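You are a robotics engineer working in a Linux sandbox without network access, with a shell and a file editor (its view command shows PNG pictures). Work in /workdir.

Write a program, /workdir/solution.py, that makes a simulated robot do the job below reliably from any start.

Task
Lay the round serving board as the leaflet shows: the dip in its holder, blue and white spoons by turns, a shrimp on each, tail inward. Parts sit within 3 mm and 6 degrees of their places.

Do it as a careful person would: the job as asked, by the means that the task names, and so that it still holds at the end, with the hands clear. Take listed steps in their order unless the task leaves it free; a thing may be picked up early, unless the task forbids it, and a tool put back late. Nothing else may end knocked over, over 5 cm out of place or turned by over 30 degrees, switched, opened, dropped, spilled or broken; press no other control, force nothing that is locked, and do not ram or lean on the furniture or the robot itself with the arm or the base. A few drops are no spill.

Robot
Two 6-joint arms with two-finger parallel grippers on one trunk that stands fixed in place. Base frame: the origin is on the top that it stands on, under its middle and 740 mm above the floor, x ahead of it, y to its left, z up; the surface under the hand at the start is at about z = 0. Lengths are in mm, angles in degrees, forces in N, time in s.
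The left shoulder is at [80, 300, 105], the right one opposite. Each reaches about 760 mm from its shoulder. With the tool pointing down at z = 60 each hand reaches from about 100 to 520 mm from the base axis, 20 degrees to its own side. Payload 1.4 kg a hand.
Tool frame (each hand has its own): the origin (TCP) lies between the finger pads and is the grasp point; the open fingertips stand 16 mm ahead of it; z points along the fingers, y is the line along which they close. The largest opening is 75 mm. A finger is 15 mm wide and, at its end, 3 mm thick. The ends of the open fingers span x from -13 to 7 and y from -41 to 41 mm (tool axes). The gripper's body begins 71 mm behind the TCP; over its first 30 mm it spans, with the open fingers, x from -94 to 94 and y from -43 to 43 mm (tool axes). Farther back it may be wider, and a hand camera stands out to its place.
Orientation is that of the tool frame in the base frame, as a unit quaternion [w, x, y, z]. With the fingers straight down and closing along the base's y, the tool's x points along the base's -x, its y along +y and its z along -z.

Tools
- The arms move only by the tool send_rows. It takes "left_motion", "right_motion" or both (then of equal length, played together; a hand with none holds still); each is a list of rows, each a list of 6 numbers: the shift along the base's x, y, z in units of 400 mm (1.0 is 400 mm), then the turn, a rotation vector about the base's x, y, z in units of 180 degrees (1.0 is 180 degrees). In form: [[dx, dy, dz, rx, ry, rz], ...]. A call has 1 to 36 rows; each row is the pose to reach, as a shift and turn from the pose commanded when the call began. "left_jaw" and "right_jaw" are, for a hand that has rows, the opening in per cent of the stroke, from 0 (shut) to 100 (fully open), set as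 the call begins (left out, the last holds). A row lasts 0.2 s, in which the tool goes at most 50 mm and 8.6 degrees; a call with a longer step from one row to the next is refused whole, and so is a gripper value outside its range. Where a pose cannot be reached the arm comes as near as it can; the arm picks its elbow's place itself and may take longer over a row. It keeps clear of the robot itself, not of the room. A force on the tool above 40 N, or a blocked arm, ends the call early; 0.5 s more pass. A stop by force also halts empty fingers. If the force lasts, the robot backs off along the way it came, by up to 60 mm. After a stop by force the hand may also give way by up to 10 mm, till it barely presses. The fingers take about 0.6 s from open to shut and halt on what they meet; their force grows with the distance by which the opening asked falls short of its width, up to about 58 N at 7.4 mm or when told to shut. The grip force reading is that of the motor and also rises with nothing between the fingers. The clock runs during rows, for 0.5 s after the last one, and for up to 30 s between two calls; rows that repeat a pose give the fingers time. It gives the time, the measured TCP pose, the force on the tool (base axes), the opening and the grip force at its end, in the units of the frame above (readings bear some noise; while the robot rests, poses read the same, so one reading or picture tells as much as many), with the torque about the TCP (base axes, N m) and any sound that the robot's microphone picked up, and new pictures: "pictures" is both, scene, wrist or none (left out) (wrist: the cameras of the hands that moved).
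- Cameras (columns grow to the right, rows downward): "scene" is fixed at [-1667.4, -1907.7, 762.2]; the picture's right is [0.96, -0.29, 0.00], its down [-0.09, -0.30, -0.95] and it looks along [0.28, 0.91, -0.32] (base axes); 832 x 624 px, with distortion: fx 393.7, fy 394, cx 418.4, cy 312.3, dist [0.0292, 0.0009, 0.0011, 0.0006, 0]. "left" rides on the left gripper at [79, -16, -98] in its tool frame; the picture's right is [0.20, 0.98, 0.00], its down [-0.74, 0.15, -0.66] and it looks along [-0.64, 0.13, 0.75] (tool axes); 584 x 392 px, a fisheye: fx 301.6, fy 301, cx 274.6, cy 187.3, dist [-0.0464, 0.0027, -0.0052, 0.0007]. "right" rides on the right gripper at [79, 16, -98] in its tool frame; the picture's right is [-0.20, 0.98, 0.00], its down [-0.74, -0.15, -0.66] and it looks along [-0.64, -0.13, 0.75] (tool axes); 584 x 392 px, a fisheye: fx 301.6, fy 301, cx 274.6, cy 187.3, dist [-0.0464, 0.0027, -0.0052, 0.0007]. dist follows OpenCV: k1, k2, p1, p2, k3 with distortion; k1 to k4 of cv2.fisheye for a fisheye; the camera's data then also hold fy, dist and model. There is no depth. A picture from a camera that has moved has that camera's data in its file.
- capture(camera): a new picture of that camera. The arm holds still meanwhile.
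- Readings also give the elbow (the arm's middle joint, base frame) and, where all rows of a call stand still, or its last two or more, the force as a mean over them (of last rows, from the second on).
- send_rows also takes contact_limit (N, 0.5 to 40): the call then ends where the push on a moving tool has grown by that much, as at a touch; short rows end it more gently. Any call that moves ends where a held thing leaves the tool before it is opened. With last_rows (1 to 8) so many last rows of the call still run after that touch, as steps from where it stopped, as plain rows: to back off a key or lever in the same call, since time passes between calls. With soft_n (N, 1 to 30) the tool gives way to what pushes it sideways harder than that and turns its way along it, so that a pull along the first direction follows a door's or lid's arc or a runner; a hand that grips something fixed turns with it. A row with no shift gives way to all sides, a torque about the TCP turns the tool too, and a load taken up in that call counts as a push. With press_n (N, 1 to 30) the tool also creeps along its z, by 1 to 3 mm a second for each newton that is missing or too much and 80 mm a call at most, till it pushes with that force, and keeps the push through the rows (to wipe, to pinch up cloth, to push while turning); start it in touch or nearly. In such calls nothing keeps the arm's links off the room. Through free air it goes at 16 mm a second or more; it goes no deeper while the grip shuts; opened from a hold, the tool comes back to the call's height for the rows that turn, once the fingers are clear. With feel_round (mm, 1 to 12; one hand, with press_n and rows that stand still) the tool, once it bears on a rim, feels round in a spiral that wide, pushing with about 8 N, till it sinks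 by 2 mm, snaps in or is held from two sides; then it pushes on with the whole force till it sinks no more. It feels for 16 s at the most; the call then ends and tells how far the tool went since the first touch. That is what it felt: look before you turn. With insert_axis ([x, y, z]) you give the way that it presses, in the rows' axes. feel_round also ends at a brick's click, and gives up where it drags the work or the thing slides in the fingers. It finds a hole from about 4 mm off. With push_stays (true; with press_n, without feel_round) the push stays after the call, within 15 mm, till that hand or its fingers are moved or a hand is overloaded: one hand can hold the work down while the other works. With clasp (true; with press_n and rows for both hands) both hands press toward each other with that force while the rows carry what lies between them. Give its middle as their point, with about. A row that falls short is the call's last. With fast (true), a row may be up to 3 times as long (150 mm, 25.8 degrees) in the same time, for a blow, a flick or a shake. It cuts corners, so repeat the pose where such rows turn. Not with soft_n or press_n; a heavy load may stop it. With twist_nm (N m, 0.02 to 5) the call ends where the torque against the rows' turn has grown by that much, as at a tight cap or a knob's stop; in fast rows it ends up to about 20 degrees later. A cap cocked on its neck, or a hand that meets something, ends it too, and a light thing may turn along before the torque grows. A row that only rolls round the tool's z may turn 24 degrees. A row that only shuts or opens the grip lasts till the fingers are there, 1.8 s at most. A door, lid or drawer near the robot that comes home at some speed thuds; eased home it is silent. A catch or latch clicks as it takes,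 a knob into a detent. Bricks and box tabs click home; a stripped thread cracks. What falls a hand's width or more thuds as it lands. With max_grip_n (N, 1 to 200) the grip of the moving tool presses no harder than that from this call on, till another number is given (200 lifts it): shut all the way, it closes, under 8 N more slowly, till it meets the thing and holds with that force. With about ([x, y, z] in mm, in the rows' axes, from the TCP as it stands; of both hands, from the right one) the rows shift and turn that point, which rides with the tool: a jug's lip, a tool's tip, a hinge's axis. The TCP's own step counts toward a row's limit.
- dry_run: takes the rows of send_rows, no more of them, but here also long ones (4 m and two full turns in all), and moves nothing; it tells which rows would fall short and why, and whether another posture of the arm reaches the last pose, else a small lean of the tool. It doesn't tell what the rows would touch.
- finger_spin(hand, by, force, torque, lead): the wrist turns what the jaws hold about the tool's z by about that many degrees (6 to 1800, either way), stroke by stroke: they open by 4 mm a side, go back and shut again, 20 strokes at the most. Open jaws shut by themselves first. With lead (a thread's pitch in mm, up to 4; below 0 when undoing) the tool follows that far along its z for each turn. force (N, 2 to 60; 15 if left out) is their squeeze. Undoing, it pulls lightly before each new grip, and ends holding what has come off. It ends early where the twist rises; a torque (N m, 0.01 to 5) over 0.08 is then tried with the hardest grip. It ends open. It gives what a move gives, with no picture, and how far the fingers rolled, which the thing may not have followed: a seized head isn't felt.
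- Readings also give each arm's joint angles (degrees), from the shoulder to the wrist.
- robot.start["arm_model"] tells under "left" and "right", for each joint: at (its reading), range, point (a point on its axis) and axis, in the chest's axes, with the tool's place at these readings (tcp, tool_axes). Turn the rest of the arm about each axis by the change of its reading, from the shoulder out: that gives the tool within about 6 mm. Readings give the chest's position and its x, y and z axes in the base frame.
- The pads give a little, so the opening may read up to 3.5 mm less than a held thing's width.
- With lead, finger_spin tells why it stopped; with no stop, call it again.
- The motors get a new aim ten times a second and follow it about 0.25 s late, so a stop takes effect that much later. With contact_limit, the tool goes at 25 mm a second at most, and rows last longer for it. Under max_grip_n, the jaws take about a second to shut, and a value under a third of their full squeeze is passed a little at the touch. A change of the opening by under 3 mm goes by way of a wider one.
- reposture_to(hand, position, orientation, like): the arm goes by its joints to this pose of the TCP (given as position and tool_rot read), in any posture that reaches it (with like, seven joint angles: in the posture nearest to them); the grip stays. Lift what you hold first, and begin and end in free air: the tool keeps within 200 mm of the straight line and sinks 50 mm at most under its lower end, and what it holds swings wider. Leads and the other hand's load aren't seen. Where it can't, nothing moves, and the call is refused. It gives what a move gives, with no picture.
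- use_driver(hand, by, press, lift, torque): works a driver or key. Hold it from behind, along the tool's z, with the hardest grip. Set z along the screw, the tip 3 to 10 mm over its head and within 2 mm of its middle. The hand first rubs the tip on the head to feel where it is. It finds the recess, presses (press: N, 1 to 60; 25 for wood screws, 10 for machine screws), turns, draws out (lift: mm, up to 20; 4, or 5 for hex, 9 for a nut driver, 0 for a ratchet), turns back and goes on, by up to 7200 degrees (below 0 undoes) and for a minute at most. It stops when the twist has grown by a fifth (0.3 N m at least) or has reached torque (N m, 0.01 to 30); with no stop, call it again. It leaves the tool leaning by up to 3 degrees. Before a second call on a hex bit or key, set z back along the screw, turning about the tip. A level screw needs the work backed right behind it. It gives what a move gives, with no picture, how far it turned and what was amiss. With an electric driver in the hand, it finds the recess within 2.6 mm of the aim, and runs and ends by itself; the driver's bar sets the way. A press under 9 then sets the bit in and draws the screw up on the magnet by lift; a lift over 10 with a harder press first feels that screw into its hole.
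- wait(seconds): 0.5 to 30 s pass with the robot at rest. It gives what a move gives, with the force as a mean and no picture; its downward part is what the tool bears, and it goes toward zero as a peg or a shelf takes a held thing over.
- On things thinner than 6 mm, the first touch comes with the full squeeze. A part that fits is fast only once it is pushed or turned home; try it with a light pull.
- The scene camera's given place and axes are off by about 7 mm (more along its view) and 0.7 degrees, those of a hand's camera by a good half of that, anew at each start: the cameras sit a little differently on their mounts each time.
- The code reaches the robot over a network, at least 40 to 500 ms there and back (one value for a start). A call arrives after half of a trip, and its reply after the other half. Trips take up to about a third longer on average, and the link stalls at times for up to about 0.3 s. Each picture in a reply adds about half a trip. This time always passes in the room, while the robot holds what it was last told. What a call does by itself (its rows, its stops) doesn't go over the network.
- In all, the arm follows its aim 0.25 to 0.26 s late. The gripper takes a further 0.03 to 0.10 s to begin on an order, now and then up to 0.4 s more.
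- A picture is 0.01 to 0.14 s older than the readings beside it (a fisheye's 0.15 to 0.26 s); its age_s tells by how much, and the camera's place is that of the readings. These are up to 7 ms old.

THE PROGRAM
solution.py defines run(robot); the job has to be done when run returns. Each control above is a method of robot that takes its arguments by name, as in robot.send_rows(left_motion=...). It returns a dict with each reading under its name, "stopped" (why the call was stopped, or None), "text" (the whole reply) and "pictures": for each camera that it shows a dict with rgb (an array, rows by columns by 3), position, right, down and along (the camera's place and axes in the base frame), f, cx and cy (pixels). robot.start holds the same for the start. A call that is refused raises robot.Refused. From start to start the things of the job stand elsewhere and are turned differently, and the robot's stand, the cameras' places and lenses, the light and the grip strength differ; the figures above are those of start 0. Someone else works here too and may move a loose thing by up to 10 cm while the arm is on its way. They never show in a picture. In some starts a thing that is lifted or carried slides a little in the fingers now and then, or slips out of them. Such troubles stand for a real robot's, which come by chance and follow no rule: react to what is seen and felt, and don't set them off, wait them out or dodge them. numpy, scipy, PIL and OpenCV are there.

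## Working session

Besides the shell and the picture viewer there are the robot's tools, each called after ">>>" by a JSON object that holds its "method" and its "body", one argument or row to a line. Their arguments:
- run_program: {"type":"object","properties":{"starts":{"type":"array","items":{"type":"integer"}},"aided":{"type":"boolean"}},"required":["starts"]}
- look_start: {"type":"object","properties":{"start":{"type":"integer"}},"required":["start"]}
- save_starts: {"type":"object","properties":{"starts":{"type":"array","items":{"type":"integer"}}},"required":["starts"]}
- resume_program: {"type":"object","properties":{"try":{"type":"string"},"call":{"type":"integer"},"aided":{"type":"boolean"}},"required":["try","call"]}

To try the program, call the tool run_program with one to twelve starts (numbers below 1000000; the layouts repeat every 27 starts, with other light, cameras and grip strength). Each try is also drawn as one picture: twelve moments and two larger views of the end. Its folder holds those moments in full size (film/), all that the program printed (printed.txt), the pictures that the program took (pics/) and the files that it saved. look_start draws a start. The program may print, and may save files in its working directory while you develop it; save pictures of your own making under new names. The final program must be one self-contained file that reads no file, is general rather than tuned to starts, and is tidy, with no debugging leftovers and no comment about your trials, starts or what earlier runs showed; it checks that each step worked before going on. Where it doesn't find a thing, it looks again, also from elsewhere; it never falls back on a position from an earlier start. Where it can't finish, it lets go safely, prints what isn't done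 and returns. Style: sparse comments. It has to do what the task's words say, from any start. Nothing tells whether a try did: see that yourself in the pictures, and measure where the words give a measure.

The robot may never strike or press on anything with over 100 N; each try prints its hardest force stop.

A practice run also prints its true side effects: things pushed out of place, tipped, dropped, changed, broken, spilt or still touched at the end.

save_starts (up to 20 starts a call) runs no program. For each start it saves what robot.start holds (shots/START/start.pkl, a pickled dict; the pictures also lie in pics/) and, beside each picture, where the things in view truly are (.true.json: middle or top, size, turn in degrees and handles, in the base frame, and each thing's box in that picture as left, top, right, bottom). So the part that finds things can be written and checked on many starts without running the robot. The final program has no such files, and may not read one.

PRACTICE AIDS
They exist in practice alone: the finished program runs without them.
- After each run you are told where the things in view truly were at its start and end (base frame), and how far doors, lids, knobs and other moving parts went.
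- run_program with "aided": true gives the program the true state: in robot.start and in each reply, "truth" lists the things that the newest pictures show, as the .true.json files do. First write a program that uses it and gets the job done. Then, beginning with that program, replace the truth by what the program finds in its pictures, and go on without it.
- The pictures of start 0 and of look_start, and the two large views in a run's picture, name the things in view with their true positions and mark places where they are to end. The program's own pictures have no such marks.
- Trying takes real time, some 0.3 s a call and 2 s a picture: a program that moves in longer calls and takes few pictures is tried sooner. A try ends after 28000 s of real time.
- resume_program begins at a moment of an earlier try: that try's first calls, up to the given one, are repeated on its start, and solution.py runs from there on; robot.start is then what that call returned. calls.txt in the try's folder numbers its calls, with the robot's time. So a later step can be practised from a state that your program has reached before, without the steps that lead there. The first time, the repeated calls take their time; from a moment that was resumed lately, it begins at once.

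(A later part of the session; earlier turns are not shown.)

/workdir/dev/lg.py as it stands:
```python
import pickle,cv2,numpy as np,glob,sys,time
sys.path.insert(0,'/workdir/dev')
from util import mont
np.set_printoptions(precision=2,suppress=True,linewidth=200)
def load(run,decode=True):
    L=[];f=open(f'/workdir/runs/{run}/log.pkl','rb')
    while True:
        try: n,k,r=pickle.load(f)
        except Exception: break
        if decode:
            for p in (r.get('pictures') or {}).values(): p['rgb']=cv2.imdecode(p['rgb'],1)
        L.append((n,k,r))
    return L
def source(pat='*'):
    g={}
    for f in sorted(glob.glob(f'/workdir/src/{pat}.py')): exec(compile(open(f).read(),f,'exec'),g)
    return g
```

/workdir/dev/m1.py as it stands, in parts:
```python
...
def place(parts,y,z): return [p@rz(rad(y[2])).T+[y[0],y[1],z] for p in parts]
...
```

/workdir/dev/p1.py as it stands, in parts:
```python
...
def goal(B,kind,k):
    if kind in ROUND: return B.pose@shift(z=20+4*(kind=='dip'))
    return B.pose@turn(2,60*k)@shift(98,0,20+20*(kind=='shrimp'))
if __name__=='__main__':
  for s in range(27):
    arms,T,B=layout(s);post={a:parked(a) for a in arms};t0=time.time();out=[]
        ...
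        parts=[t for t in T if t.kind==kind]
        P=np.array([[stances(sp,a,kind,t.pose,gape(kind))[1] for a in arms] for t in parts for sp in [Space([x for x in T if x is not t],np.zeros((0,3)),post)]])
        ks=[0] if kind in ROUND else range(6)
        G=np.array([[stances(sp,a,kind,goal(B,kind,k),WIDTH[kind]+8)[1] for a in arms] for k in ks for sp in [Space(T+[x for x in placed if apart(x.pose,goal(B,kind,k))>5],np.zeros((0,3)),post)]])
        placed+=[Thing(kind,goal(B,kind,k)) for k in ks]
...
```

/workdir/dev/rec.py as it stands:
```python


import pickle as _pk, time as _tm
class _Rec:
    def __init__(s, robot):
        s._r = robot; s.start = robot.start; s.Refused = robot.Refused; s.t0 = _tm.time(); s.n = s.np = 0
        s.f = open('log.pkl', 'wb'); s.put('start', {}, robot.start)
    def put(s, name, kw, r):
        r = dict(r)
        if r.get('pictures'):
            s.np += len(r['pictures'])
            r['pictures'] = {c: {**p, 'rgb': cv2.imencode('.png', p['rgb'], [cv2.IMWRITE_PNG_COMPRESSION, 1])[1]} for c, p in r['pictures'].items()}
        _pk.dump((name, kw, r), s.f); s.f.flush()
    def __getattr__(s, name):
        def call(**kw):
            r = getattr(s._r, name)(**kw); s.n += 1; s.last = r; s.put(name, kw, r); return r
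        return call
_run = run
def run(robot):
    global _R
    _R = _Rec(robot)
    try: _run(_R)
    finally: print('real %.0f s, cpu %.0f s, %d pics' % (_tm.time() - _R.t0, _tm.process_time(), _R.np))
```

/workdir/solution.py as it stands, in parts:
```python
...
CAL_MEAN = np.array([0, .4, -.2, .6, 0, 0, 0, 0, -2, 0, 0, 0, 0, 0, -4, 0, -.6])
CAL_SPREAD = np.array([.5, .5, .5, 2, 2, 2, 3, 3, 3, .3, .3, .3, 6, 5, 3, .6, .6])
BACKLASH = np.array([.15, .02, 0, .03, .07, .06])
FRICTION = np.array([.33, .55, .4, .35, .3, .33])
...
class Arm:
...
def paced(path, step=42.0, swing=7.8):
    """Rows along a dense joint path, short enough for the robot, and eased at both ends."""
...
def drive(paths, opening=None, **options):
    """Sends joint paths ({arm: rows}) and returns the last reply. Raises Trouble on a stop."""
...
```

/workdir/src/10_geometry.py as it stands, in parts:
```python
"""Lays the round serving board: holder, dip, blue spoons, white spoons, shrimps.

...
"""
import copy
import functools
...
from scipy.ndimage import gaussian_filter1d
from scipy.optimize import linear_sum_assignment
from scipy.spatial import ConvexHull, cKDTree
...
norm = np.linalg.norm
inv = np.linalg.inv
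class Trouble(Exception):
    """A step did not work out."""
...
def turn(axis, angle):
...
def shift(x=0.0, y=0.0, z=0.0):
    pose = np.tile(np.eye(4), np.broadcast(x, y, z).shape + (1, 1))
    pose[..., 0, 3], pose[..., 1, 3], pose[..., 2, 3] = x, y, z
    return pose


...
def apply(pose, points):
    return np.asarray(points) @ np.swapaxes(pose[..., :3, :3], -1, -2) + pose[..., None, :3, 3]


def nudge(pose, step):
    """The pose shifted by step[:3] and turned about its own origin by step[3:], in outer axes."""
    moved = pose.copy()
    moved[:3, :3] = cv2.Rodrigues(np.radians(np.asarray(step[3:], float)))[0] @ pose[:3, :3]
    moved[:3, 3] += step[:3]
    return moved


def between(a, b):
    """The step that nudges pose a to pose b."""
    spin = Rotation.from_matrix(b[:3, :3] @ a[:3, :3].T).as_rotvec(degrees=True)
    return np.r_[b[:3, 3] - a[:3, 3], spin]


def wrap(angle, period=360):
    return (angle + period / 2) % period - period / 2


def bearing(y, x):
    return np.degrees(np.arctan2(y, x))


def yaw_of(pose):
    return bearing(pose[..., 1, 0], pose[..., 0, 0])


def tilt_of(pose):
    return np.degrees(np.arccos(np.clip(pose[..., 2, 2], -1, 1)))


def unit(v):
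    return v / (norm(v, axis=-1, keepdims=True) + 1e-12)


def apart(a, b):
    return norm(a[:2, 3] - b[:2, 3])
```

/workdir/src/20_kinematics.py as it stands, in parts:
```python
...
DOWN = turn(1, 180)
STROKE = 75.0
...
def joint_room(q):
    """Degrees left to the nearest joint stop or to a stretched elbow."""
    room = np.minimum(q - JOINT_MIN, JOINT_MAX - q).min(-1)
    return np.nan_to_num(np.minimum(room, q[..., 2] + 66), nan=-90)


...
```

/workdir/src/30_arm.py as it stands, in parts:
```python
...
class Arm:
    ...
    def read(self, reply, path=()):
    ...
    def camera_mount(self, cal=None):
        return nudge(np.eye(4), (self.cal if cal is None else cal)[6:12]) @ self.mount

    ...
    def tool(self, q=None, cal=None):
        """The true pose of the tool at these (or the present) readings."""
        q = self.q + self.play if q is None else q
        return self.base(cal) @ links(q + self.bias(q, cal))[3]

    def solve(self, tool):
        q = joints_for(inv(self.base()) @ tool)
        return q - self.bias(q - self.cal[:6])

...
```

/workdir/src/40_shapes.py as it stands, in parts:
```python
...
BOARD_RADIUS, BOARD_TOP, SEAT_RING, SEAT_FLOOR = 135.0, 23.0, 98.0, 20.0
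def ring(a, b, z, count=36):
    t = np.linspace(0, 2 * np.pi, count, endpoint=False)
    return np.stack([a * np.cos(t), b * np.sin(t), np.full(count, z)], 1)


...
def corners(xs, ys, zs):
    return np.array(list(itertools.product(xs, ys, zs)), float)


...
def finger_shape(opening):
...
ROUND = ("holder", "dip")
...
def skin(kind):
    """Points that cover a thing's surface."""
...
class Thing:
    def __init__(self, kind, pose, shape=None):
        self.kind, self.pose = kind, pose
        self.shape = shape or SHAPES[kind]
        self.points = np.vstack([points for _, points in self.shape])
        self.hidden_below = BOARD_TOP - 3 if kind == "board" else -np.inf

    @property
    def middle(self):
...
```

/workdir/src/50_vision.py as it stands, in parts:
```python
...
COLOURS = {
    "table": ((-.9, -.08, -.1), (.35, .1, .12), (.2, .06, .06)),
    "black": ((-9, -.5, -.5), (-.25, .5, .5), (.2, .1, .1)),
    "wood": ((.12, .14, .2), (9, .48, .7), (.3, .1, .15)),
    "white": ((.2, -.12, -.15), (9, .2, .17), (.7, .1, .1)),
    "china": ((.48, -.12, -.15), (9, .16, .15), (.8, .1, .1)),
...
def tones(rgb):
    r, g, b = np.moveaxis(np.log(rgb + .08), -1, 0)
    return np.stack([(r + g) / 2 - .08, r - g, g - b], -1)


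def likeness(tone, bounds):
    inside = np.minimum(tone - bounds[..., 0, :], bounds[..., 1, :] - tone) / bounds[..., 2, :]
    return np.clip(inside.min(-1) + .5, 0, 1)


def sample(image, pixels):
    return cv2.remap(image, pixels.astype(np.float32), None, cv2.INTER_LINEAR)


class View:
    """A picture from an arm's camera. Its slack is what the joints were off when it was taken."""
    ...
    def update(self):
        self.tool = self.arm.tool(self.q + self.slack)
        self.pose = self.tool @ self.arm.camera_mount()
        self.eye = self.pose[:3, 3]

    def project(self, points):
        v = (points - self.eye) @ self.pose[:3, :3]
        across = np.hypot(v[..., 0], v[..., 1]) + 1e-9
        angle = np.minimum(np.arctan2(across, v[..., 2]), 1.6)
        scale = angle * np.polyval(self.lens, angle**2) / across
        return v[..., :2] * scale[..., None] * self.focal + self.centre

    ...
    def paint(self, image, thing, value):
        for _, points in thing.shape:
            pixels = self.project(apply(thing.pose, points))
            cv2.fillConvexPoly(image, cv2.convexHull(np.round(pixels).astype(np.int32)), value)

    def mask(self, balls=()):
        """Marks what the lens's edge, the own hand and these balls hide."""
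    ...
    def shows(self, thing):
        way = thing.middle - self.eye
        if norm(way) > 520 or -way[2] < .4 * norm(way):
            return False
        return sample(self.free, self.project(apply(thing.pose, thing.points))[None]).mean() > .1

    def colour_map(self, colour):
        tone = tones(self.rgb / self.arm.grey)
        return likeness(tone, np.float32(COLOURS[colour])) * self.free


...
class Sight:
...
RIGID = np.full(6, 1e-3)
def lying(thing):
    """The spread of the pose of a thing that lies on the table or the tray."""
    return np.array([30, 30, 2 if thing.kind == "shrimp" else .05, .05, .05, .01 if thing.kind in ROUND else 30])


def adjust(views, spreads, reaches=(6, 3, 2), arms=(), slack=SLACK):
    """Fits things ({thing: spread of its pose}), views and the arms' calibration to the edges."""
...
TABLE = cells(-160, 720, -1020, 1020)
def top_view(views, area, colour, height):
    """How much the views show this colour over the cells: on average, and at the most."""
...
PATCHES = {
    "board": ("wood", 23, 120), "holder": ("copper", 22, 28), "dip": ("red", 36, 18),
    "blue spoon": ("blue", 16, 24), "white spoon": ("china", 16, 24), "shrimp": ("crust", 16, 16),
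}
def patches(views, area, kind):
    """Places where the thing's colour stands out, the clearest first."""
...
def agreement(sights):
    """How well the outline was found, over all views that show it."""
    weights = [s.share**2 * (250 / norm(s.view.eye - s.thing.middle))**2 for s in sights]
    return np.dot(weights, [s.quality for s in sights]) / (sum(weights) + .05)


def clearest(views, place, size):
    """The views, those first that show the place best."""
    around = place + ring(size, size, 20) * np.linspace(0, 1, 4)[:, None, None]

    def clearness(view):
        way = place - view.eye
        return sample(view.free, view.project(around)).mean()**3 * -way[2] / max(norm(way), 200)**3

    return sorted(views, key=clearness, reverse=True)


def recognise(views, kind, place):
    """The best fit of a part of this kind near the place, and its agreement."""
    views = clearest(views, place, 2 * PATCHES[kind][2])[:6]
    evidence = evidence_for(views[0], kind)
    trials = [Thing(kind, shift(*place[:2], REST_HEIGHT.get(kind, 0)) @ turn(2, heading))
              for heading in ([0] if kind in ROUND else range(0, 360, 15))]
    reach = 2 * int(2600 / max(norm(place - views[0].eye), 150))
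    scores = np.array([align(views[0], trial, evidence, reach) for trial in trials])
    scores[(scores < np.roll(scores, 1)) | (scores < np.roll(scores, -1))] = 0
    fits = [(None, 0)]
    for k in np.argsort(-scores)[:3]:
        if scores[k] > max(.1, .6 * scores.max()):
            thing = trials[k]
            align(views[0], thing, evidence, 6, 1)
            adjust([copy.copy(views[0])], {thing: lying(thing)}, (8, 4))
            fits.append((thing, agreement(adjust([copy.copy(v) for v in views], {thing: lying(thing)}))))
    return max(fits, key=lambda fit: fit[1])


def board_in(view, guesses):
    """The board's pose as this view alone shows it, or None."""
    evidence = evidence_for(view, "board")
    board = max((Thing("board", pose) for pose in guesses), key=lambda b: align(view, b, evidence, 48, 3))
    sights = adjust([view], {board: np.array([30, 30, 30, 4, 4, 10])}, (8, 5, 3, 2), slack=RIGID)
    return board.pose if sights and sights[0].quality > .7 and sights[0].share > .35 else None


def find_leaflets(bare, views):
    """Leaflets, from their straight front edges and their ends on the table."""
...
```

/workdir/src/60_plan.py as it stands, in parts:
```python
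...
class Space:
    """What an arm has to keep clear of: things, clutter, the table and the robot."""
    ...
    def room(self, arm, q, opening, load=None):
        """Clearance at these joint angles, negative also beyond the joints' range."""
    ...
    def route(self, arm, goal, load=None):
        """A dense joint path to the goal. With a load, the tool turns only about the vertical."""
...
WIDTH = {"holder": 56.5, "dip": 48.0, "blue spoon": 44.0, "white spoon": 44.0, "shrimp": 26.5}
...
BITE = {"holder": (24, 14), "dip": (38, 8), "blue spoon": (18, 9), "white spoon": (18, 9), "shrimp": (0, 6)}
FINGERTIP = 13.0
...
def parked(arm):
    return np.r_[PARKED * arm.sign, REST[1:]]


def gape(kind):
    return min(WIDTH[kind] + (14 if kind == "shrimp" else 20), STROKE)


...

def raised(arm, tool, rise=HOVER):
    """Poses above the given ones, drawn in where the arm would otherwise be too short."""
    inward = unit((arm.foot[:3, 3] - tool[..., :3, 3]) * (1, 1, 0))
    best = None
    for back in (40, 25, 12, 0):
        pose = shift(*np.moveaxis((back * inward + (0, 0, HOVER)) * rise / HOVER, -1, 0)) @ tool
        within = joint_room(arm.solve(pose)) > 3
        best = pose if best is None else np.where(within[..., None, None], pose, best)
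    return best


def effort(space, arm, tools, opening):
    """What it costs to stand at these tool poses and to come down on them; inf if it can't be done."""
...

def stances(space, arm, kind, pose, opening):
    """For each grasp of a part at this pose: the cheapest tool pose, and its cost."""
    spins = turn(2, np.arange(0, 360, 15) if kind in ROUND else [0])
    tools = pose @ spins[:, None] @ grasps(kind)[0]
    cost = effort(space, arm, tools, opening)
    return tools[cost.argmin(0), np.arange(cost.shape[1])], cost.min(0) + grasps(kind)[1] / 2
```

```bash
cd /workdir && python - <<'E'
p='/workdir/src/60_plan.py';s=open(p).read()
a=s.index('def gape');b=s.index('def raised')
s=s[:a]+'''def gape(kind, askew=False):
    return min(WIDTH[kind] + (14 if kind == "shrimp" else 20) + 30 * askew, 70 if askew else STROKE)


@functools.cache
def grasps(kind, askew=False):
    """Tool poses in the part's frame, and what each costs. Those askew only serve to fetch it."""
    height, past = BITE[kind]
    flips, leans = ((0,) if kind in ROUND else (0, 180)), ((-14, 0, 14) if kind == "shrimp" else (0,))
    if askew:
        flips, leans, past = np.add.outer(flips, (-55, -42, -28, -14, 0, 14, 28, 42, 55)).ravel(), (-9, 0, 9), past - 2
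    flip, lean, pitch = corners(flips, leans, np.arange(-40, 41, 8)).T
    poses = shift(z=height) @ turn(2, flip) @ turn(0, lean) @ turn(1, pitch) @ DOWN @ shift(2, 0, past - FINGERTIP)
    return poses, ((pitch + 4) / 24)**2 + (lean / 12)**2 + (wrap(flip, 180) / 20)**2


'''+s[b:]
a=s.index('def stances')
s=s[:a]+'''def stances(space, arm, kind, pose, grips, opening):
    """For each grip on a part at this pose: the cheapest tool pose, and its cost."""
    spins = turn(2, np.arange(0, 360, 15) if kind in ROUND else [0])
    tools = pose @ spins[:, None] @ grips
    cost = effort(space, arm, tools, opening)
    return tools[cost.argmin(0), np.arange(len(grips))], cost.min(0)


def vantages(space, arm, place, distance, count, random):
    """Postures, as unlike as may be, from which the camera looks down on the place."""
    yaw, pitch, roll, right, down, far = random.uniform(
        (-115, -35, -25, -.25, -.42, .9), (115, 25, 25, .25, -.22, 1.6), (4000, 6)).T
    way = place - arm.foot[:3, 3]
    tools = turn(2, bearing(way[1], way[0]) + yaw) @ turn(1, pitch) @ turn(0, roll) @ DOWN
    cameras = tools @ arm.camera_mount()
    rays = np.einsum("nij,nj->ni", cameras[:, :3, :3], unit(np.c_[right, down, np.ones(len(far))]))
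    tools[:, :3, 3] = place - rays * distance * far[:, None] - cameras[:, :3, 3]
    q = arm.solve(tools)
    at = np.flatnonzero((joint_room(q) > 5) & (tools[:, 2, 3] > 110) & (rays[:, 2] < -.5))[:500]
    at = at[space.room(arm, q[at], STROKE) > 22]
    if not len(at):
        return []
    q, sharpness = q[at], rays[at, 2]**2 / far[at]**2
    poses = np.array([arm.tool(q, arm.cal + .01 * step) for step in np.eye(18, 17, -1) * CAL_SPREAD])
    slopes = ((poses[1:] - poses[0])[..., :3, :] * (200, 200, 200, 1)).reshape(17, len(q), 12) / .01
    gains = np.einsum("ink,jnk,n->nij", slopes, slopes, sharpness**2)
    chosen = []
    for _ in range(count):
        chosen.append(np.linalg.slogdet(np.eye(17) + gains[chosen].sum(0) + gains)[1].argmax())
    tour, left = [arm.aim], [q[k] for k in set(chosen)]
    while left:
        tour.append(left.pop(np.argmin([norm(posture - tour[-1]) for posture in left])))
    return tour[1:]


'''
open(p,'w').write(s)
p='/workdir/dev/p1.py';s=open(p).read()
s=s.replace("stances(sp,a,kind,t.pose,gape(kind))[1]","stances(sp,a,kind,t.pose,grasps(kind)[0],gape(kind))[1]").replace("goal(B,kind,k),WIDTH","goal(B,kind,k),grasps(kind)[0],WIDTH")
s=s.replace("        rel=[","""        for t,p in zip(parts,P):
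            if p.min()==np.inf:
                sp=Space([x for x in T if x is not t],np.zeros((0,3)),post);g,c=grasps(kind,True)
                for a in arms:
                    cc=stances(sp,a,kind,t.pose,g,gape(kind,True))[1]+c
                    if cc.min()<99: print('   ',a.side,np.isfinite(cc).sum(),cc.min().round(1),Rotation.from_matrix((g[cc.argmin()]@DOWN)[:3,:3]).as_euler('ZXY',degrees=True))
        rel=[""").replace("range(27)","(5,9,16,21,22,25,26)")
open(p,'w').write(s)
E
cd dev && python p1.py
```

```text
    left 8 6.7 [ 28.   9. -40.]
5 [306. 225.] ho[0] di[0] bl[0, 0] wh[1, 1] NOPICK[[500.0, 723.0, -37]] sh[0] 2s
    left 165 1.3 [-14.   0.  -0.]
    right 32 4.0 [-152.    0.  -32.]
9 [279. -77.] ho[0] di[0] bl[1, 1] NOPICK[[69.0, 135.0, -100]] wh[0, 0] sh[0] 2s
    left 54 2.4 [166.   9.  -0.]
16 [313. 189.] ho[0] di[0] bl[0, 0] wh[1, 1] NOPICK[[435.0, 704.0, 130]] sh[0] 2s
    left 95 1.9 [-0.  9. -0.]
21 [347. 242.] ho[0] di[0] bl[0, 0] wh[1, 1] NOPICK[[449.0, 680.0, -55]] sh[0] 2s
    right 5 6.5 [28. -9. 24.]
22 [ 315. -410.] ho[0] di[0] bl[0, 0] wh[1, 0] sh[1] NOPICK[[243.0, -871.0, 22]] 1s
    left 72 2.1 [180.   9.   8.]
25 [275. 249.] ho[0] di[0] bl[0, 0] wh[1, 1] NOPICK[[506.0, 627.0, 115]] sh[1] 2s
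    left 31 3.7 [-166.   -9.   24.]
26 [327. 239.] ho[1] NOPICK[[582.0, 508.0, 107]] di[0] bl[0, 0] wh[1, 1] NOPICK[[479.0, 698.0, -40]] sh[1] 2s
```

```bash
cd /workdir && python - <<'E'
p='/workdir/src/10_geometry.py';s=open(p).read()
s=s.replace('import linear_sum_assignment','import least_squares, linear_sum_assignment');open(p,'w').write(s)
p='/workdir/src/40_shapes.py';s=open(p).read()
s=s.replace('''else -np.inf
''','''else -np.inf
        self.seat = self.on_board = None
''');open(p,'w').write(s)
p='/workdir/src/50_vision.py';s=open(p).read()
a=s.index('def clearest');b=s.index('def recognise')
s=s[:a]+s[b:]
s=s.replace('views = clearest(views, place, 2 * PATCHES[kind][2])[:6]','views = sorted(views, key=lambda view: -view.clearness(place, 2 * PATCHES[kind][2]))[:6]')
s=s.replace('''    def colour_map(''','''    def clearness(self, place, size):
        """About 1 for an open, steep view of the place's surroundings from 300 mm."""
        around = place * (1, 1, 0) + ring(size, size, 20) * np.linspace(0, 1, 4)[:, None, None]
        distance = max(norm(place - self.eye), 200)
        return sample(self.free, self.project(around)).mean()**3 * self.eye[2] * 300**2 / distance**3

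    def past(self, thing):
        """This view, less what the thing hides."""
        view = copy.copy(self)
        cover = np.zeros_like(self.free)
        self.paint(cover, thing, 1)
        view.free = self.free * (1 - cv2.dilate(cover, np.ones((5, 5))))
        return view

    def colour_map(''')
open(p,'w').write(s)
E
cat > src/70_scene.py <<'E'
# Getting to know the table

COUNT = {"holder": 1, "dip": 1, "blue spoon": 3, "white spoon": 3, "shrimp": 6}
SWEEP = np.array([
    (0, -25, 22, 83, 0, 0), (-35, -25, 30, 80, 0, 15), (-70, -22, 22, 83, 10, 0),
    (-100, -25, 30, 83, 0, 0), (-60, 8, -12, 83, -10, -20), (-22, 10, -15, 80, 12, 15),
    (22, 10, -15, 80, -12, -15), (60, 8, -12, 83, 10, 20), (100, -25, 30, 83, 0, 0),
    (70, -22, 22, 83, -10, 0), (35, -25, 30, 80, 0, -15)])
FOUND = .62


class Scene:
    def __init__(self, robot):
        self.arms = [Arm(robot, side) for side in ("left", "right")]
        self.board, self.parts, self.leaflets = None, [], []
        self.bare = np.ones(TABLE.shape[:2])
        self.random = np.random.default_rng(0)

    def of(self, kind):
        return [part for part in self.parts if part.kind == kind]

    def space(self, without=None):
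        things = [t for t in [self.board, *self.parts, *self.leaflets] if t is not None]
        strange = TABLE[::3, ::3][cv2.blur(self.bare, (5, 5))[::3, ::3] < .2]
        strange = strange[strange[:, 0] > 150]
        if self.parts:
            known = cKDTree(np.vstack([apply(t.pose, skin(t.kind)[::4]) for t in things])[:, :2])
            strange = strange[known.query(strange[:, :2])[0] > 170]
        clutter = np.vstack([strange + (0, 0, height) for height in (15, 40, 65)])
        return Space([t for t in things if t is not without], clutter, {arm: parked(arm) for arm in self.arms})

    def follow(self, arm, path, pace=1.0, **options):
        return drive({arm: paced(path, 42 * pace, 7.8 * pace)}, **options)

    def travel(self, arm, goal, without=None, load=None, opening=None):
        space = self.space(without)
        for other in self.arms:
            if other is not arm and abs(other.aim - parked(other)).max() > 3:
                self.follow(other, space.route(other, parked(other)))
        self.follow(arm, space.route(arm, goal, load), opening=opening)

    def glide(self, arm, tool, pace=.4, **options):
        start = arm.tool(arm.aim)
        line = np.array([nudge(start, part * between(start, tool)) for part in np.linspace(0, 1, 12)])
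        path = arm.solve(line)
        if joint_room(path[1:]).min() < -1:
            raise Trouble(f"the {arm.side} arm is too short")
        return self.follow(arm, np.vstack([arm.aim, path[1:]]), pace, **options)

    def look(self, arm):
        reply = drive({arm: [arm.aim]}, pictures="wrist")
        view = View(arm, reply["pictures"][arm.side])
        view.mask(self.blocking(arm))
        return view

    def blocking(self, arm):
        other = self.arms[arm is self.arms[0]]
        return [(POLE[:, :3], POLE[:, 3]), *other.balls(other.q, other.opening)]

    def look_at(self, arm, place, distance, count):
        views = []
        for posture in vantages(self.space(), arm, place, distance, count, self.random):
            with contextlib.suppress(Trouble):
                self.travel(arm, posture, opening=STROKE)
                views.append(self.look(arm))
        return views

    def sweep(self):
        """Looks round with both arms; learns each camera's grey and its place on the hand."""
        views, blocking = [], []
        for posture in SWEEP:
            paths = {arm: paced(np.linspace(arm.aim, posture, 40)) for arm in self.arms}
            reply = drive({arm: [*path, posture, posture] for arm, path in paths.items()}, STROKE, pictures="wrist")
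            views += [View(arm, reply["pictures"][arm.side]) for arm in self.arms]
            blocking += [self.blocking(arm) for arm in self.arms]
        drive({arm: paced(np.linspace(arm.aim, parked(arm), 40)) for arm in self.arms})
        for arm in self.arms:
            learn_camera([view for view in views if view.arm is arm])
        for view, balls in zip(views, blocking):
            view.update()
            view.mask(balls)
        return views

    def spot_board(self, views):
        for place in patches(views, TABLE, "board")[:6]:
            for view in sorted(views, key=lambda view: -view.clearness(place, BOARD_RADIUS))[:3]:
                pose = board_in(view, shift(*place) @ turn(2, np.arange(0, 60, 6)))
                if pose is not None:
                    return shift(*pose[:2, 3]) @ turn(2, yaw_of(pose))
        return None

    def chart(self, views):
        self.bare = top_view(views, TABLE, "table", 0)[1]
        self.leaflets = find_leaflets(self.bare, views)

    def survey(self):
        views = self.sweep()
        self.chart(views)
        for _ in self.roam(views, np.array([300.0, 0, 0]), 2):
            pose = self.spot_board(views)
            if pose is not None:
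                break
        else:
            raise Trouble("the board is not to be seen")
        self.board = Thing("board", pose)
        for arm in self.arms:
            views += self.look_at(arm, self.board.middle, 260, 8)
        calibrate(views, self.board, self.arms)
        for _ in range(2):
            for kind in COUNT:
                self.find(views, kind)
            adjust(views, {t: lying(t) for t in [self.board, *self.parts]}, arms=self.arms)
        self.chart(views)
        for kind in COUNT:
            if len(self.of(kind)) < COUNT[kind]:
                self.search(kind, np.mean([t.middle for t in self.of(kind) or [self.board]], 0), views)
        adjust(views, {t: lying(t) for t in [self.board, *self.parts]}, (3, 2), self.arms)
        self.chart(views)
        note('survey', self, views)

    def find(self, views, kind):
        """Adds the parts of this kind that the views show. Returns places worth a closer look."""
        doubtful = []
        if len(self.of(kind)) == COUNT[kind] or not views:
            return doubtful
        for place in patches(views, TABLE, kind)[:25]:
            if any(norm(part.pose[:2, 3] - place[:2]) < 18 for part in self.of(kind)):
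                continue
            thing, score = recognise(views, kind, place)
            if score < .35 or any(apart(part.pose, thing.pose) < 22 for part in self.of(kind)):
                continue
            if score < FOUND:
                doubtful.append((-score, *thing.middle))
                continue
            self.parts.append(thing)
            if len(self.of(kind)) == COUNT[kind]:
                break
        return [np.array(entry[1:]) for entry in sorted(doubtful)]

    def roam(self, views, around, enough, hints=()):
        """Adds views of the hinted places, then of all that are not yet seen well, nearest first."""
        grid = corners(np.arange(20, 600, 140), np.arange(-840, 841, 140), [15])
        grid = sorted(grid, key=lambda place: norm(place - around))
        visited = []
        while True:
            yield
            unseen = (p for p in grid if max((view.clearness(p, 70) for view in views), default=0) < enough)
            place = next((p for p in itertools.chain(hints, unseen) if all(norm(p - v) > 30 for v in visited)), None)
            if place is None:
                return
            visited.append(place)
            arm = min(self.arms, key=lambda arm: norm(arm.foot[:3, 3] - place))
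            if norm(arm.foot[:2, 3] - place[:2]) < 680:
                views += self.look_at(arm, place, 220, 2)

    def search(self, kind, around, views):
        hints = [] if views else [around]
        for _ in self.roam(views, around, .3, hints):
            hints[:] = self.find(views, kind)[:2] or hints
            if len(self.of(kind)) == COUNT[kind]:
                return


def learn_camera(views):
    arm = views[0].arm
    pixels = np.vstack([view.rgb[10:150:6, 120:430:6].reshape(-1, 3) for view in views])
    grey = np.percentile(pixels, 30, axis=0)
    for bounds in [((-.9, -.2, -.25), (.4, .16, .2), (.1, .1, .1))] * 2 + [COLOURS["table"]]:
        grey = np.median(pixels[likeness(tones(pixels / grey), np.array(bounds)) > .5], 0)
    arm.grey = grey.astype(np.float32)
    mean = copy.copy(views[0])
    mean.rgb = np.mean([view.rgb for view in views], 0)
    mean.free = mean.free * (np.arange(len(mean.free)) < 270)[:, None]
    fingers = Thing("hand", mean.tool, finger_shape(STROKE))
    adjust([mean], {fingers: np.array([8, 8, 8, .3, .3, .3])}, (24, 12, 6, 3, 2, 2), slack=RIGID)
    arm.mount = inv(fingers.pose) @ mean.pose


def calibrate(views, board, arms):
    """Calibrates the arms on the board: roughly by its pose in each view, then by its edges."""
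    poses = [(view, board_in(view, [board.pose])) for view in views if view.shows(board)]
    poses = [(view, inv(view.pose) @ pose) for view, pose in poses if pose is not None]

    def unpack(x):
        return dict(zip(arms, CAL_MEAN + x[3:].reshape(2, -1) * CAL_SPREAD)), nudge(board.pose, [*x[:2], 0, 0, 0, x[2]])

    def misses(x):
        cal, pose = unpack(x)
        return np.concatenate([x[3:]] + [
            between(pose, v.arm.tool(v.q, cal[v.arm]) @ v.arm.camera_mount(cal[v.arm]) @ seen) / (2, 2, 2, 1, 1, 1)
            for v, seen in poses])

    cal, board.pose = unpack(least_squares(misses, np.zeros(3 + 2 * len(CAL_MEAN)), loss="soft_l1", max_nfev=15).x)
    for arm in arms:
        arm.cal = cal[arm]
    for view in views:
        view.update()
    adjust(views, {board: lying(board)}, (8, 4, 2), arms)


E
sed -i 's/^import copy/import contextlib\nimport copy/' src/10_geometry.py
cat > dev/notes.py <<'E'


np.set_printoptions(precision=1, suppress=True, linewidth=200)
_KIND={'board':'board','blue tasting':'blue spoon','white tasting':'white spoon','shrimp':'shrimp','holder':'holder','dip cup':'dip'}
_NF=None
def say(*a):
    global _NF
    _NF=_NF or open('notes.txt','w')
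    print('[%d %.0fs]'%(_R.n,_R.last.get('time_s',0)),*[round(float(x),2) if isinstance(x,(float,np.floating)) else x for x in a],file=_NF,flush=True)
def versus(t,T=None):
    T=[x for x in (T or _R.last.get('truth') or []) if any(k in x['name'] and v==t.kind for k,v in _KIND.items())]
    if not T: return ''
    x=min(T,key=lambda x:norm(np.array(x['centre'])-t.middle))
    return 'est-true %s yaw %.1f tilt %.1f/%s z %s'%((t.middle-x['centre'])@turn(2,yaw_of(t.pose))[:3,:3],0 if t.kind in ROUND else wrap(yaw_of(t.pose)-x['yaw'],60 if t.kind=='board' else 360),tilt_of(t.pose),x['tilt'],x['foot_top_z'])
def note(what,*a):
    if what=='survey':
        s,views=a;say('survey',len(views),'views',[(l.pose[:2,3],round(float(l.score),2)) for l in s.leaflets])
        for arm in s.arms: say(arm.side,arm.cal)
        for t in [s.board]+s.parts: say('  ',t.kind,t.pose[:3,3],yaw_of(t.pose),versus(t,_R.seen))
        _pk.dump([(x.cal,x.mount,x.grey) for x in s.arms],open('cal.pkl','wb'))
    else: say(what,*[versus(x) if isinstance(x,Thing) else x for x in a])
E
sed -i "s/s.f = open('log.pkl', 'wb');/s.seen = []; s.last = robot.start; s.f = open('log.pkl', 'wb');/; s/        r = dict(r)/        r = dict(r); s.seen += r.get('truth') or []/" dev/rec.py
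cat > dev/ex7.py <<'E'
def settle_fb(S,arm,target,n=6):
    goal=arm.solve(target);o=[]
    for _ in range(n):
        o.append(norm(between(arm.tool(),target)[:3]))
        miss=goal-arm.q-arm.play;lead=arm.aim-arm.q;sg=np.sign(miss)
        same=lead*sg>.5*FRICTION
        aim=np.where(abs(miss)<.07,arm.aim-.3*lead,np.where(same,arm.aim+miss,goal+(FRICTION+BACKLASH)*sg))
        drive({arm:[aim]})
    o.append(norm(between(arm.tool(),target)[:3]));return np.array(o)
def settle_ilc(S,arm,target,n=4):
    goal=arm.solve(target);o=[];off=None
    d=goal-arm.solve(shift(z=8)@target);d=np.where(abs(d)<1.2,np.sign(d+1e-9)*1.2,d);off=np.sign(d)*(FRICTION+BACKLASH)
    for _ in range(n):
        back=goal-d-np.sign(d)*FRICTION
        drive({arm:[back,back,back,(back+goal+off)/2,goal+off,goal+off]})
        miss=goal-arm.q-arm.play;off=off+miss;o.append(norm(between(arm.tool(),target)[:3]))
    return np.array(o)
def run(robot):
    S=Scene(robot);S.survey()
    for kind in COUNT:
        opts=[]
        for t in S.of(kind):
            sp=S.space(t)
            for arm in S.arms:
                g,c=grasps(kind);tools,cost=stances(sp,arm,kind,t.pose,g,gape(kind));k=(cost+c).argmin();opts.append(((cost+c)[k],t,arm,tools[k]))
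        c,t,arm,tool=min(opts,key=lambda o:o[0]);note(kind,arm.side,c,tilt_of(tool@DOWN))
        if c>99: continue
        G=inv(t.pose)@tool
        S.travel(arm,arm.solve(raised(arm,tool)),opening=gape(kind));v=S.look(arm);p0=t.pose
        s=adjust([v],{t:np.array([5,5,1,.2,.2,3*(kind not in ROUND)+.01])},slack=RIGID);note(' hover',agreement(s),between(p0,t.pose),t)
        tool=t.pose@G
        S.glide(arm,shift(z=45)@tool);note(' fb',settle_fb(S,arm,shift(z=45)@tool),'ilc',settle_ilc(S,arm,shift(z=45)@tool))
        S.glide(arm,tool);note(' down',between(arm.tool(),tool),settle_fb(S,arm,tool,3))
        r=drive({arm:[arm.aim]*2},0,max_grip_n=4.5 if kind=='shrimp' else 15);note(' grip',arm.opening,r[arm.side+'_gripper_force'],between(arm.tool(),tool))
        v=S.look(arm);p0=t.pose
        s=adjust([v],{t:np.array([3,3,1,1,1,3*(kind not in ROUND)+.01])},(8,4,2),slack=RIGID);note(' closed',arm.opening,agreement(s),s[0].share,between(tool@inv(G),tool@inv(v.tool)@t.pose),t)
        held=inv(v.tool)@t.pose
        S.glide(arm,raised(arm,tool));v=S.look(arm);t.pose=p0=v.tool@held
        s=adjust([v],{t:np.array([2,2,2,3,5,3*(kind not in ROUND)+.01])},(8,4,2),slack=RIGID);note(' lifted',arm.opening,agreement(s),s[0].share,between(np.eye(4),inv(p0)@t.pose),t)
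        S.glide(arm,shift(z=1)@tool);drive({arm:[arm.aim]*2},gape(kind));S.glide(arm,raised(arm,tool));v=S.look(arm);t.pose=tool@held
        s=adjust([v],{t:np.array([5,5,1,.2,.2,3*(kind not in ROUND)+.01])},slack=RIGID);note(' back',agreement(s),t)
    arm=min(S.arms,key=lambda a:abs(apart(a.foot,S.board.pose)-300));w=S.board.middle-arm.foot[:3,3]
    tool=shift(*S.board.pose[:2,3],23+13)@turn(2,bearing(w[1],w[0]))@shift(50)@DOWN
    S.travel(arm,arm.solve(raised(arm,tool)),opening=20);S.glide(arm,shift(z=10)@tool);o=[]
    for z in range(8,-13,-2):
        r=S.glide(arm,shift(z=z)@tool);o.append(arm.tool()[2,3]-23)
    note('touch',np.array(o));S.glide(arm,raised(arm,tool))
E
cat src/[1-7]0*.py dev/ex7.py dev/notes.py dev/rec.py > solution.py
cat > dev/t1.py <<'E'
from lg import *
import sys
g=source('[1-7]0*');globals().update(g)
L=load('011_start%s'%sys.argv[1])
class R:
    start=L[0][2];i=0
    def send_rows(s,**k):
        if k['pictures']!='none': s.i+=1
        return L[s.i][2]
g['note']=lambda *a:0
S=Scene(R())
def la(arm,place,d,n):
    t=time.time();sp=S.space();Q=vantages(sp,arm,place,d,n,S.random);print(arm.side,place,len(Q),round(time.time()-t,1))
    for q in Q:
        p=sp.route(arm,q);print('   ',q.round(0),arm.tool(q)[:3,3].round(0),len(p),len(paced(p)));arm.aim=q
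    arm.aim=parked(arm);return []
S.look_at=la
t=time.time();S.survey();print(time.time()-t,len(S.parts),[(l.pose[:2,3],l.score) for l in S.leaflets])
E
cd dev && python t1.py 38
```

```text
left [ 254.83 -342.43   10.93] 2 0.1
    [-69.  50. -51.  56.  -4. -23.] [ 232. -240.  114.] 40 29
    [-75.  34. -34.  64.   3.  91.] [ 247. -183.  164.] 40 17
right [ 254.83 -342.43   10.93] 5 0.2
    [-37.  -3.  21.  79.  17.  33.] [ 257. -357.  126.] 40 7
    [-39.   7.  13.  81.  23.  25.] [ 285. -377.  132.] 40 3
    [-60. -19.  34.  78.  24.  59.] [ 223. -378.  137.] 40 8
    [ 32. -17.  35.  73. -25. -48.] [ 249. -299.  126.] 60 30
    [ 36. -17.  35.  78. -21. -50.] [ 229. -291.  122.] 40 3
left [146.62  25.96  18.65] 2 0.1
    [-52.   9.  10.  80. -12. -71.] [161.  49. 116.] 40 16
    [-91.  11.   0.  82.  14.  77.] [134.  -2. 147.] 40 26
left [372.63  83.42  18.64] 2 0.2
    [-25.  37. -30.  78. -15. -32.] [404.  69. 111.] 40 18
    [-57.  26.  -8.  68.  28.  51.] [352.  45. 111.] 40 17
right [ 160. -280.   15.] 0 0.0
right [  20. -280.   15.] 0 0.0
right [ 580. -560.   15.] 1 0.1
    [-37.  53. -58.  80.  12.  92.] [ 545. -565.  125.] 40 15
right [ 440. -700.   15.] 2 0.2
    [-59.  49. -52.  80.  13.  86.] [ 403. -708.  120.] 40 12
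    [-32.  41. -34.  71. -21. -97.] [ 439. -654.  119.] 40 29
right [  20. -700.   15.] 2 0.2
    [-75.  21.  -5.  80. -22. -77.] [  53. -666.  113.] 40 14
    [-110.    7.   13.   52.    7.   93.] [ -11. -694.  111.] 40 29
left [20.  0. 15.] 2 0.2
    [-70.   7.  13.  76. -24. -83.] [ 51.   6. 131.] 40 19
    [-136.  -19.   34.   71.   27.   61.] [ 10.  99. 138.] 60 31
right [ 580. -700.   15.] 1 0.0
    [ -30.   48.  -41.   58.  -15. -111.] [ 530. -669.  115.] 40 23
left [580.   0.  15.] 1 0.1
    [-26.  52. -53.  68.  -1. -94.] [550.  15. 114.] 40 23
right [ 300. -840.   15.] 2 0.2
    [ -56.   40.  -31.   61.  -12. -109.] [ 307. -794.  111.] 40 20
    [-74.  49. -48.  71.  12. 100.] [ 291. -818.  114.] 40 31
right [ 160. -840.   15.] 2 0.3
    [-88.  38. -32.  67.   5.  98.] [ 142. -819.  113.] 40 14
    [-65.  51. -53.  76. -23. -86.] [ 193. -836.  125.] 40 28
right [ 440. -840.   15.] 2 0.0
    [-61.  49. -52.  66.   7.  25.] [ 357. -763.  111.] 40 13
    [-51.  52. -56.  62. -16.  -7.] [ 378. -778.  118.] 40 8
right [  20. -840.   15.] 2 0.2
    [ -83.   32.  -17.   55.  -16. -104.] [  34. -821.  110.] 40 16
    [-107.   45.  -44.   81.   17.   98.] [  -4. -809.  114.] 40 31
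left [ 20. 280.  15.] 0 0.0
left [580. 560.  15.] 1 0.1
    [ 37.  39. -40.  71. -11. -53.] [482. 540. 146.] 40 13
left [440. 700.  15.] 2 0.2
    [ 63.  51. -50.  73. -28. -71.] [390. 705. 128.] 40 12
    [ 41.  50. -52.  77.   1.  97.] [429. 683. 115.] 40 26
left [580. 700.  15.] 1 0.0
    [ 33.  40. -44.  71.  11. 104.] [464. 647. 173.] 40 22
left [300. 840.  15.] 2 0.1
    [ 53.  39. -27.  50.  20. 105.] [317. 795. 128.] 40 20
    [  73.   51.  -54.   71.  -11. -111.] [291. 821. 135.] 40 32
left [160. 840.  15.] 2 0.1
    [ 89.  42. -38.  61.  -7. -94.] [138. 841. 123.] 40 14
    [ 74.  44. -42.  72.   1. 109.] [166. 819. 111.] 40 30
left [440. 840.  15.] 1 0.0
    [  56.   45.  -37.   52.   -7. -112.] [434. 756. 113.] 40 14
left [ 20. 840.  15.] 2 0.2
    [ 78.  48. -45.  72.  25.  59.] [ 61. 805. 114.] 40 11
    [105.  51. -53.  73. -11. -70.] [ -5. 829. 111.] 40 22
158.9831838607788 11 [(array([448., 620.]), np.float64(0.5121172794072589)), (array([ 532., -372.]), np.float64(0.4426739767547385))]
```

```bash
cd /workdir && python - <<'E'
p='/workdir/src/60_plan.py';s=open(p).read()
a=s.index('    gains = np.einsum');b=s.index('    while left:')
s=s[:a]+'''    gains = np.einsum("ink,jnk,n->nij", slopes, slopes, sharpness)
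    chosen, fresh = [], np.ones(len(q), bool)
    while len(chosen) < count and fresh.any():
        chosen.append((np.linalg.slogdet(np.eye(17) + gains[chosen].sum(0) + gains)[1] * fresh).argmax())
        fresh &= norm(q - q[chosen[-1]], axis=1) > 28
    tour, left = [arm.aim], list(q[chosen])
'''+s[b:]
s=s.replace("(-115, -35, -25, -.25, -.42, .9), (115, 25, 25, .25, -.22, 1.6), (4000, 6)","(-115, -35, -25, -.4, -.42, .9), (115, 25, 25, .4, -.15, 1.6), (8000, 6)").replace("[:500]","[:700]")
open(p,'w').write(s)
p='/workdir/src/70_scene.py';s=open(p).read()
s=s.replace("        if self.parts:\n            known","        if things:\n            known").replace("(15, 40, 65)","(15, 40, 65, 90)")
open(p,'w').write(s)
E
cat src/[1-7]0*.py dev/ex7.py dev/notes.py dev/rec.py > solution.py; cd dev; timeout 20 python -u t1.py 38 | head -18
```

```text
left [ 254.83 -342.43   10.93] 8 0.3
    [-72.  39. -33.  47.  -1. -33.] [ 200. -230.  122.] 40 28
    [-71.  50. -57.  62.  -1. -31.] [ 218. -242.  143.] 40 4
    [-78.  47. -52.  66.  21.   4.] [ 228. -196.  138.] 40 8
    [-68.  51. -59.  62.  -8.  39.] [ 277. -231.  146.] 40 6
    [-75.  38. -40.  67.  -2.  90.] [ 231. -199.  154.] 40 9
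    [-74.  25. -13.  52.   3.  91.] [ 242. -154.  134.] 40 4
    [-59.  54. -61.  82. -25. -74.] [ 225. -193.  140.] 40 25
    [-61.  38. -42.  72. -27. -86.] [ 196. -188.  194.] 40 4
right [ 254.83 -342.43   10.93] 8 0.5
    [-54. -17.  36.  83.  18.  22.] [ 175. -347.  117.] 40 6
    [-51.  -7.  27.  76.  20.  48.] [ 246. -388.  124.] 40 5
    [-50.   5.  19.  82.  25.  13.] [ 243. -394.  121.] 40 6
    [-41. -37.  40.  74.  10.  86.] [ 225. -350.  134.] 40 10
    [ 36. -18.  36.  80. -14. -33.] [ 195. -279.  113.] 46 34
    [  7.  -3.  22.  74. -28. -43.] [ 284. -376.  137.] 40 5
    [ 23.  -5.  23.  77. -21. -75.] [ 300. -305.  134.] 40 8
    [ 31. -25.  39.  63. -27. -71.] [ 282. -300.  140.] 40 4
```

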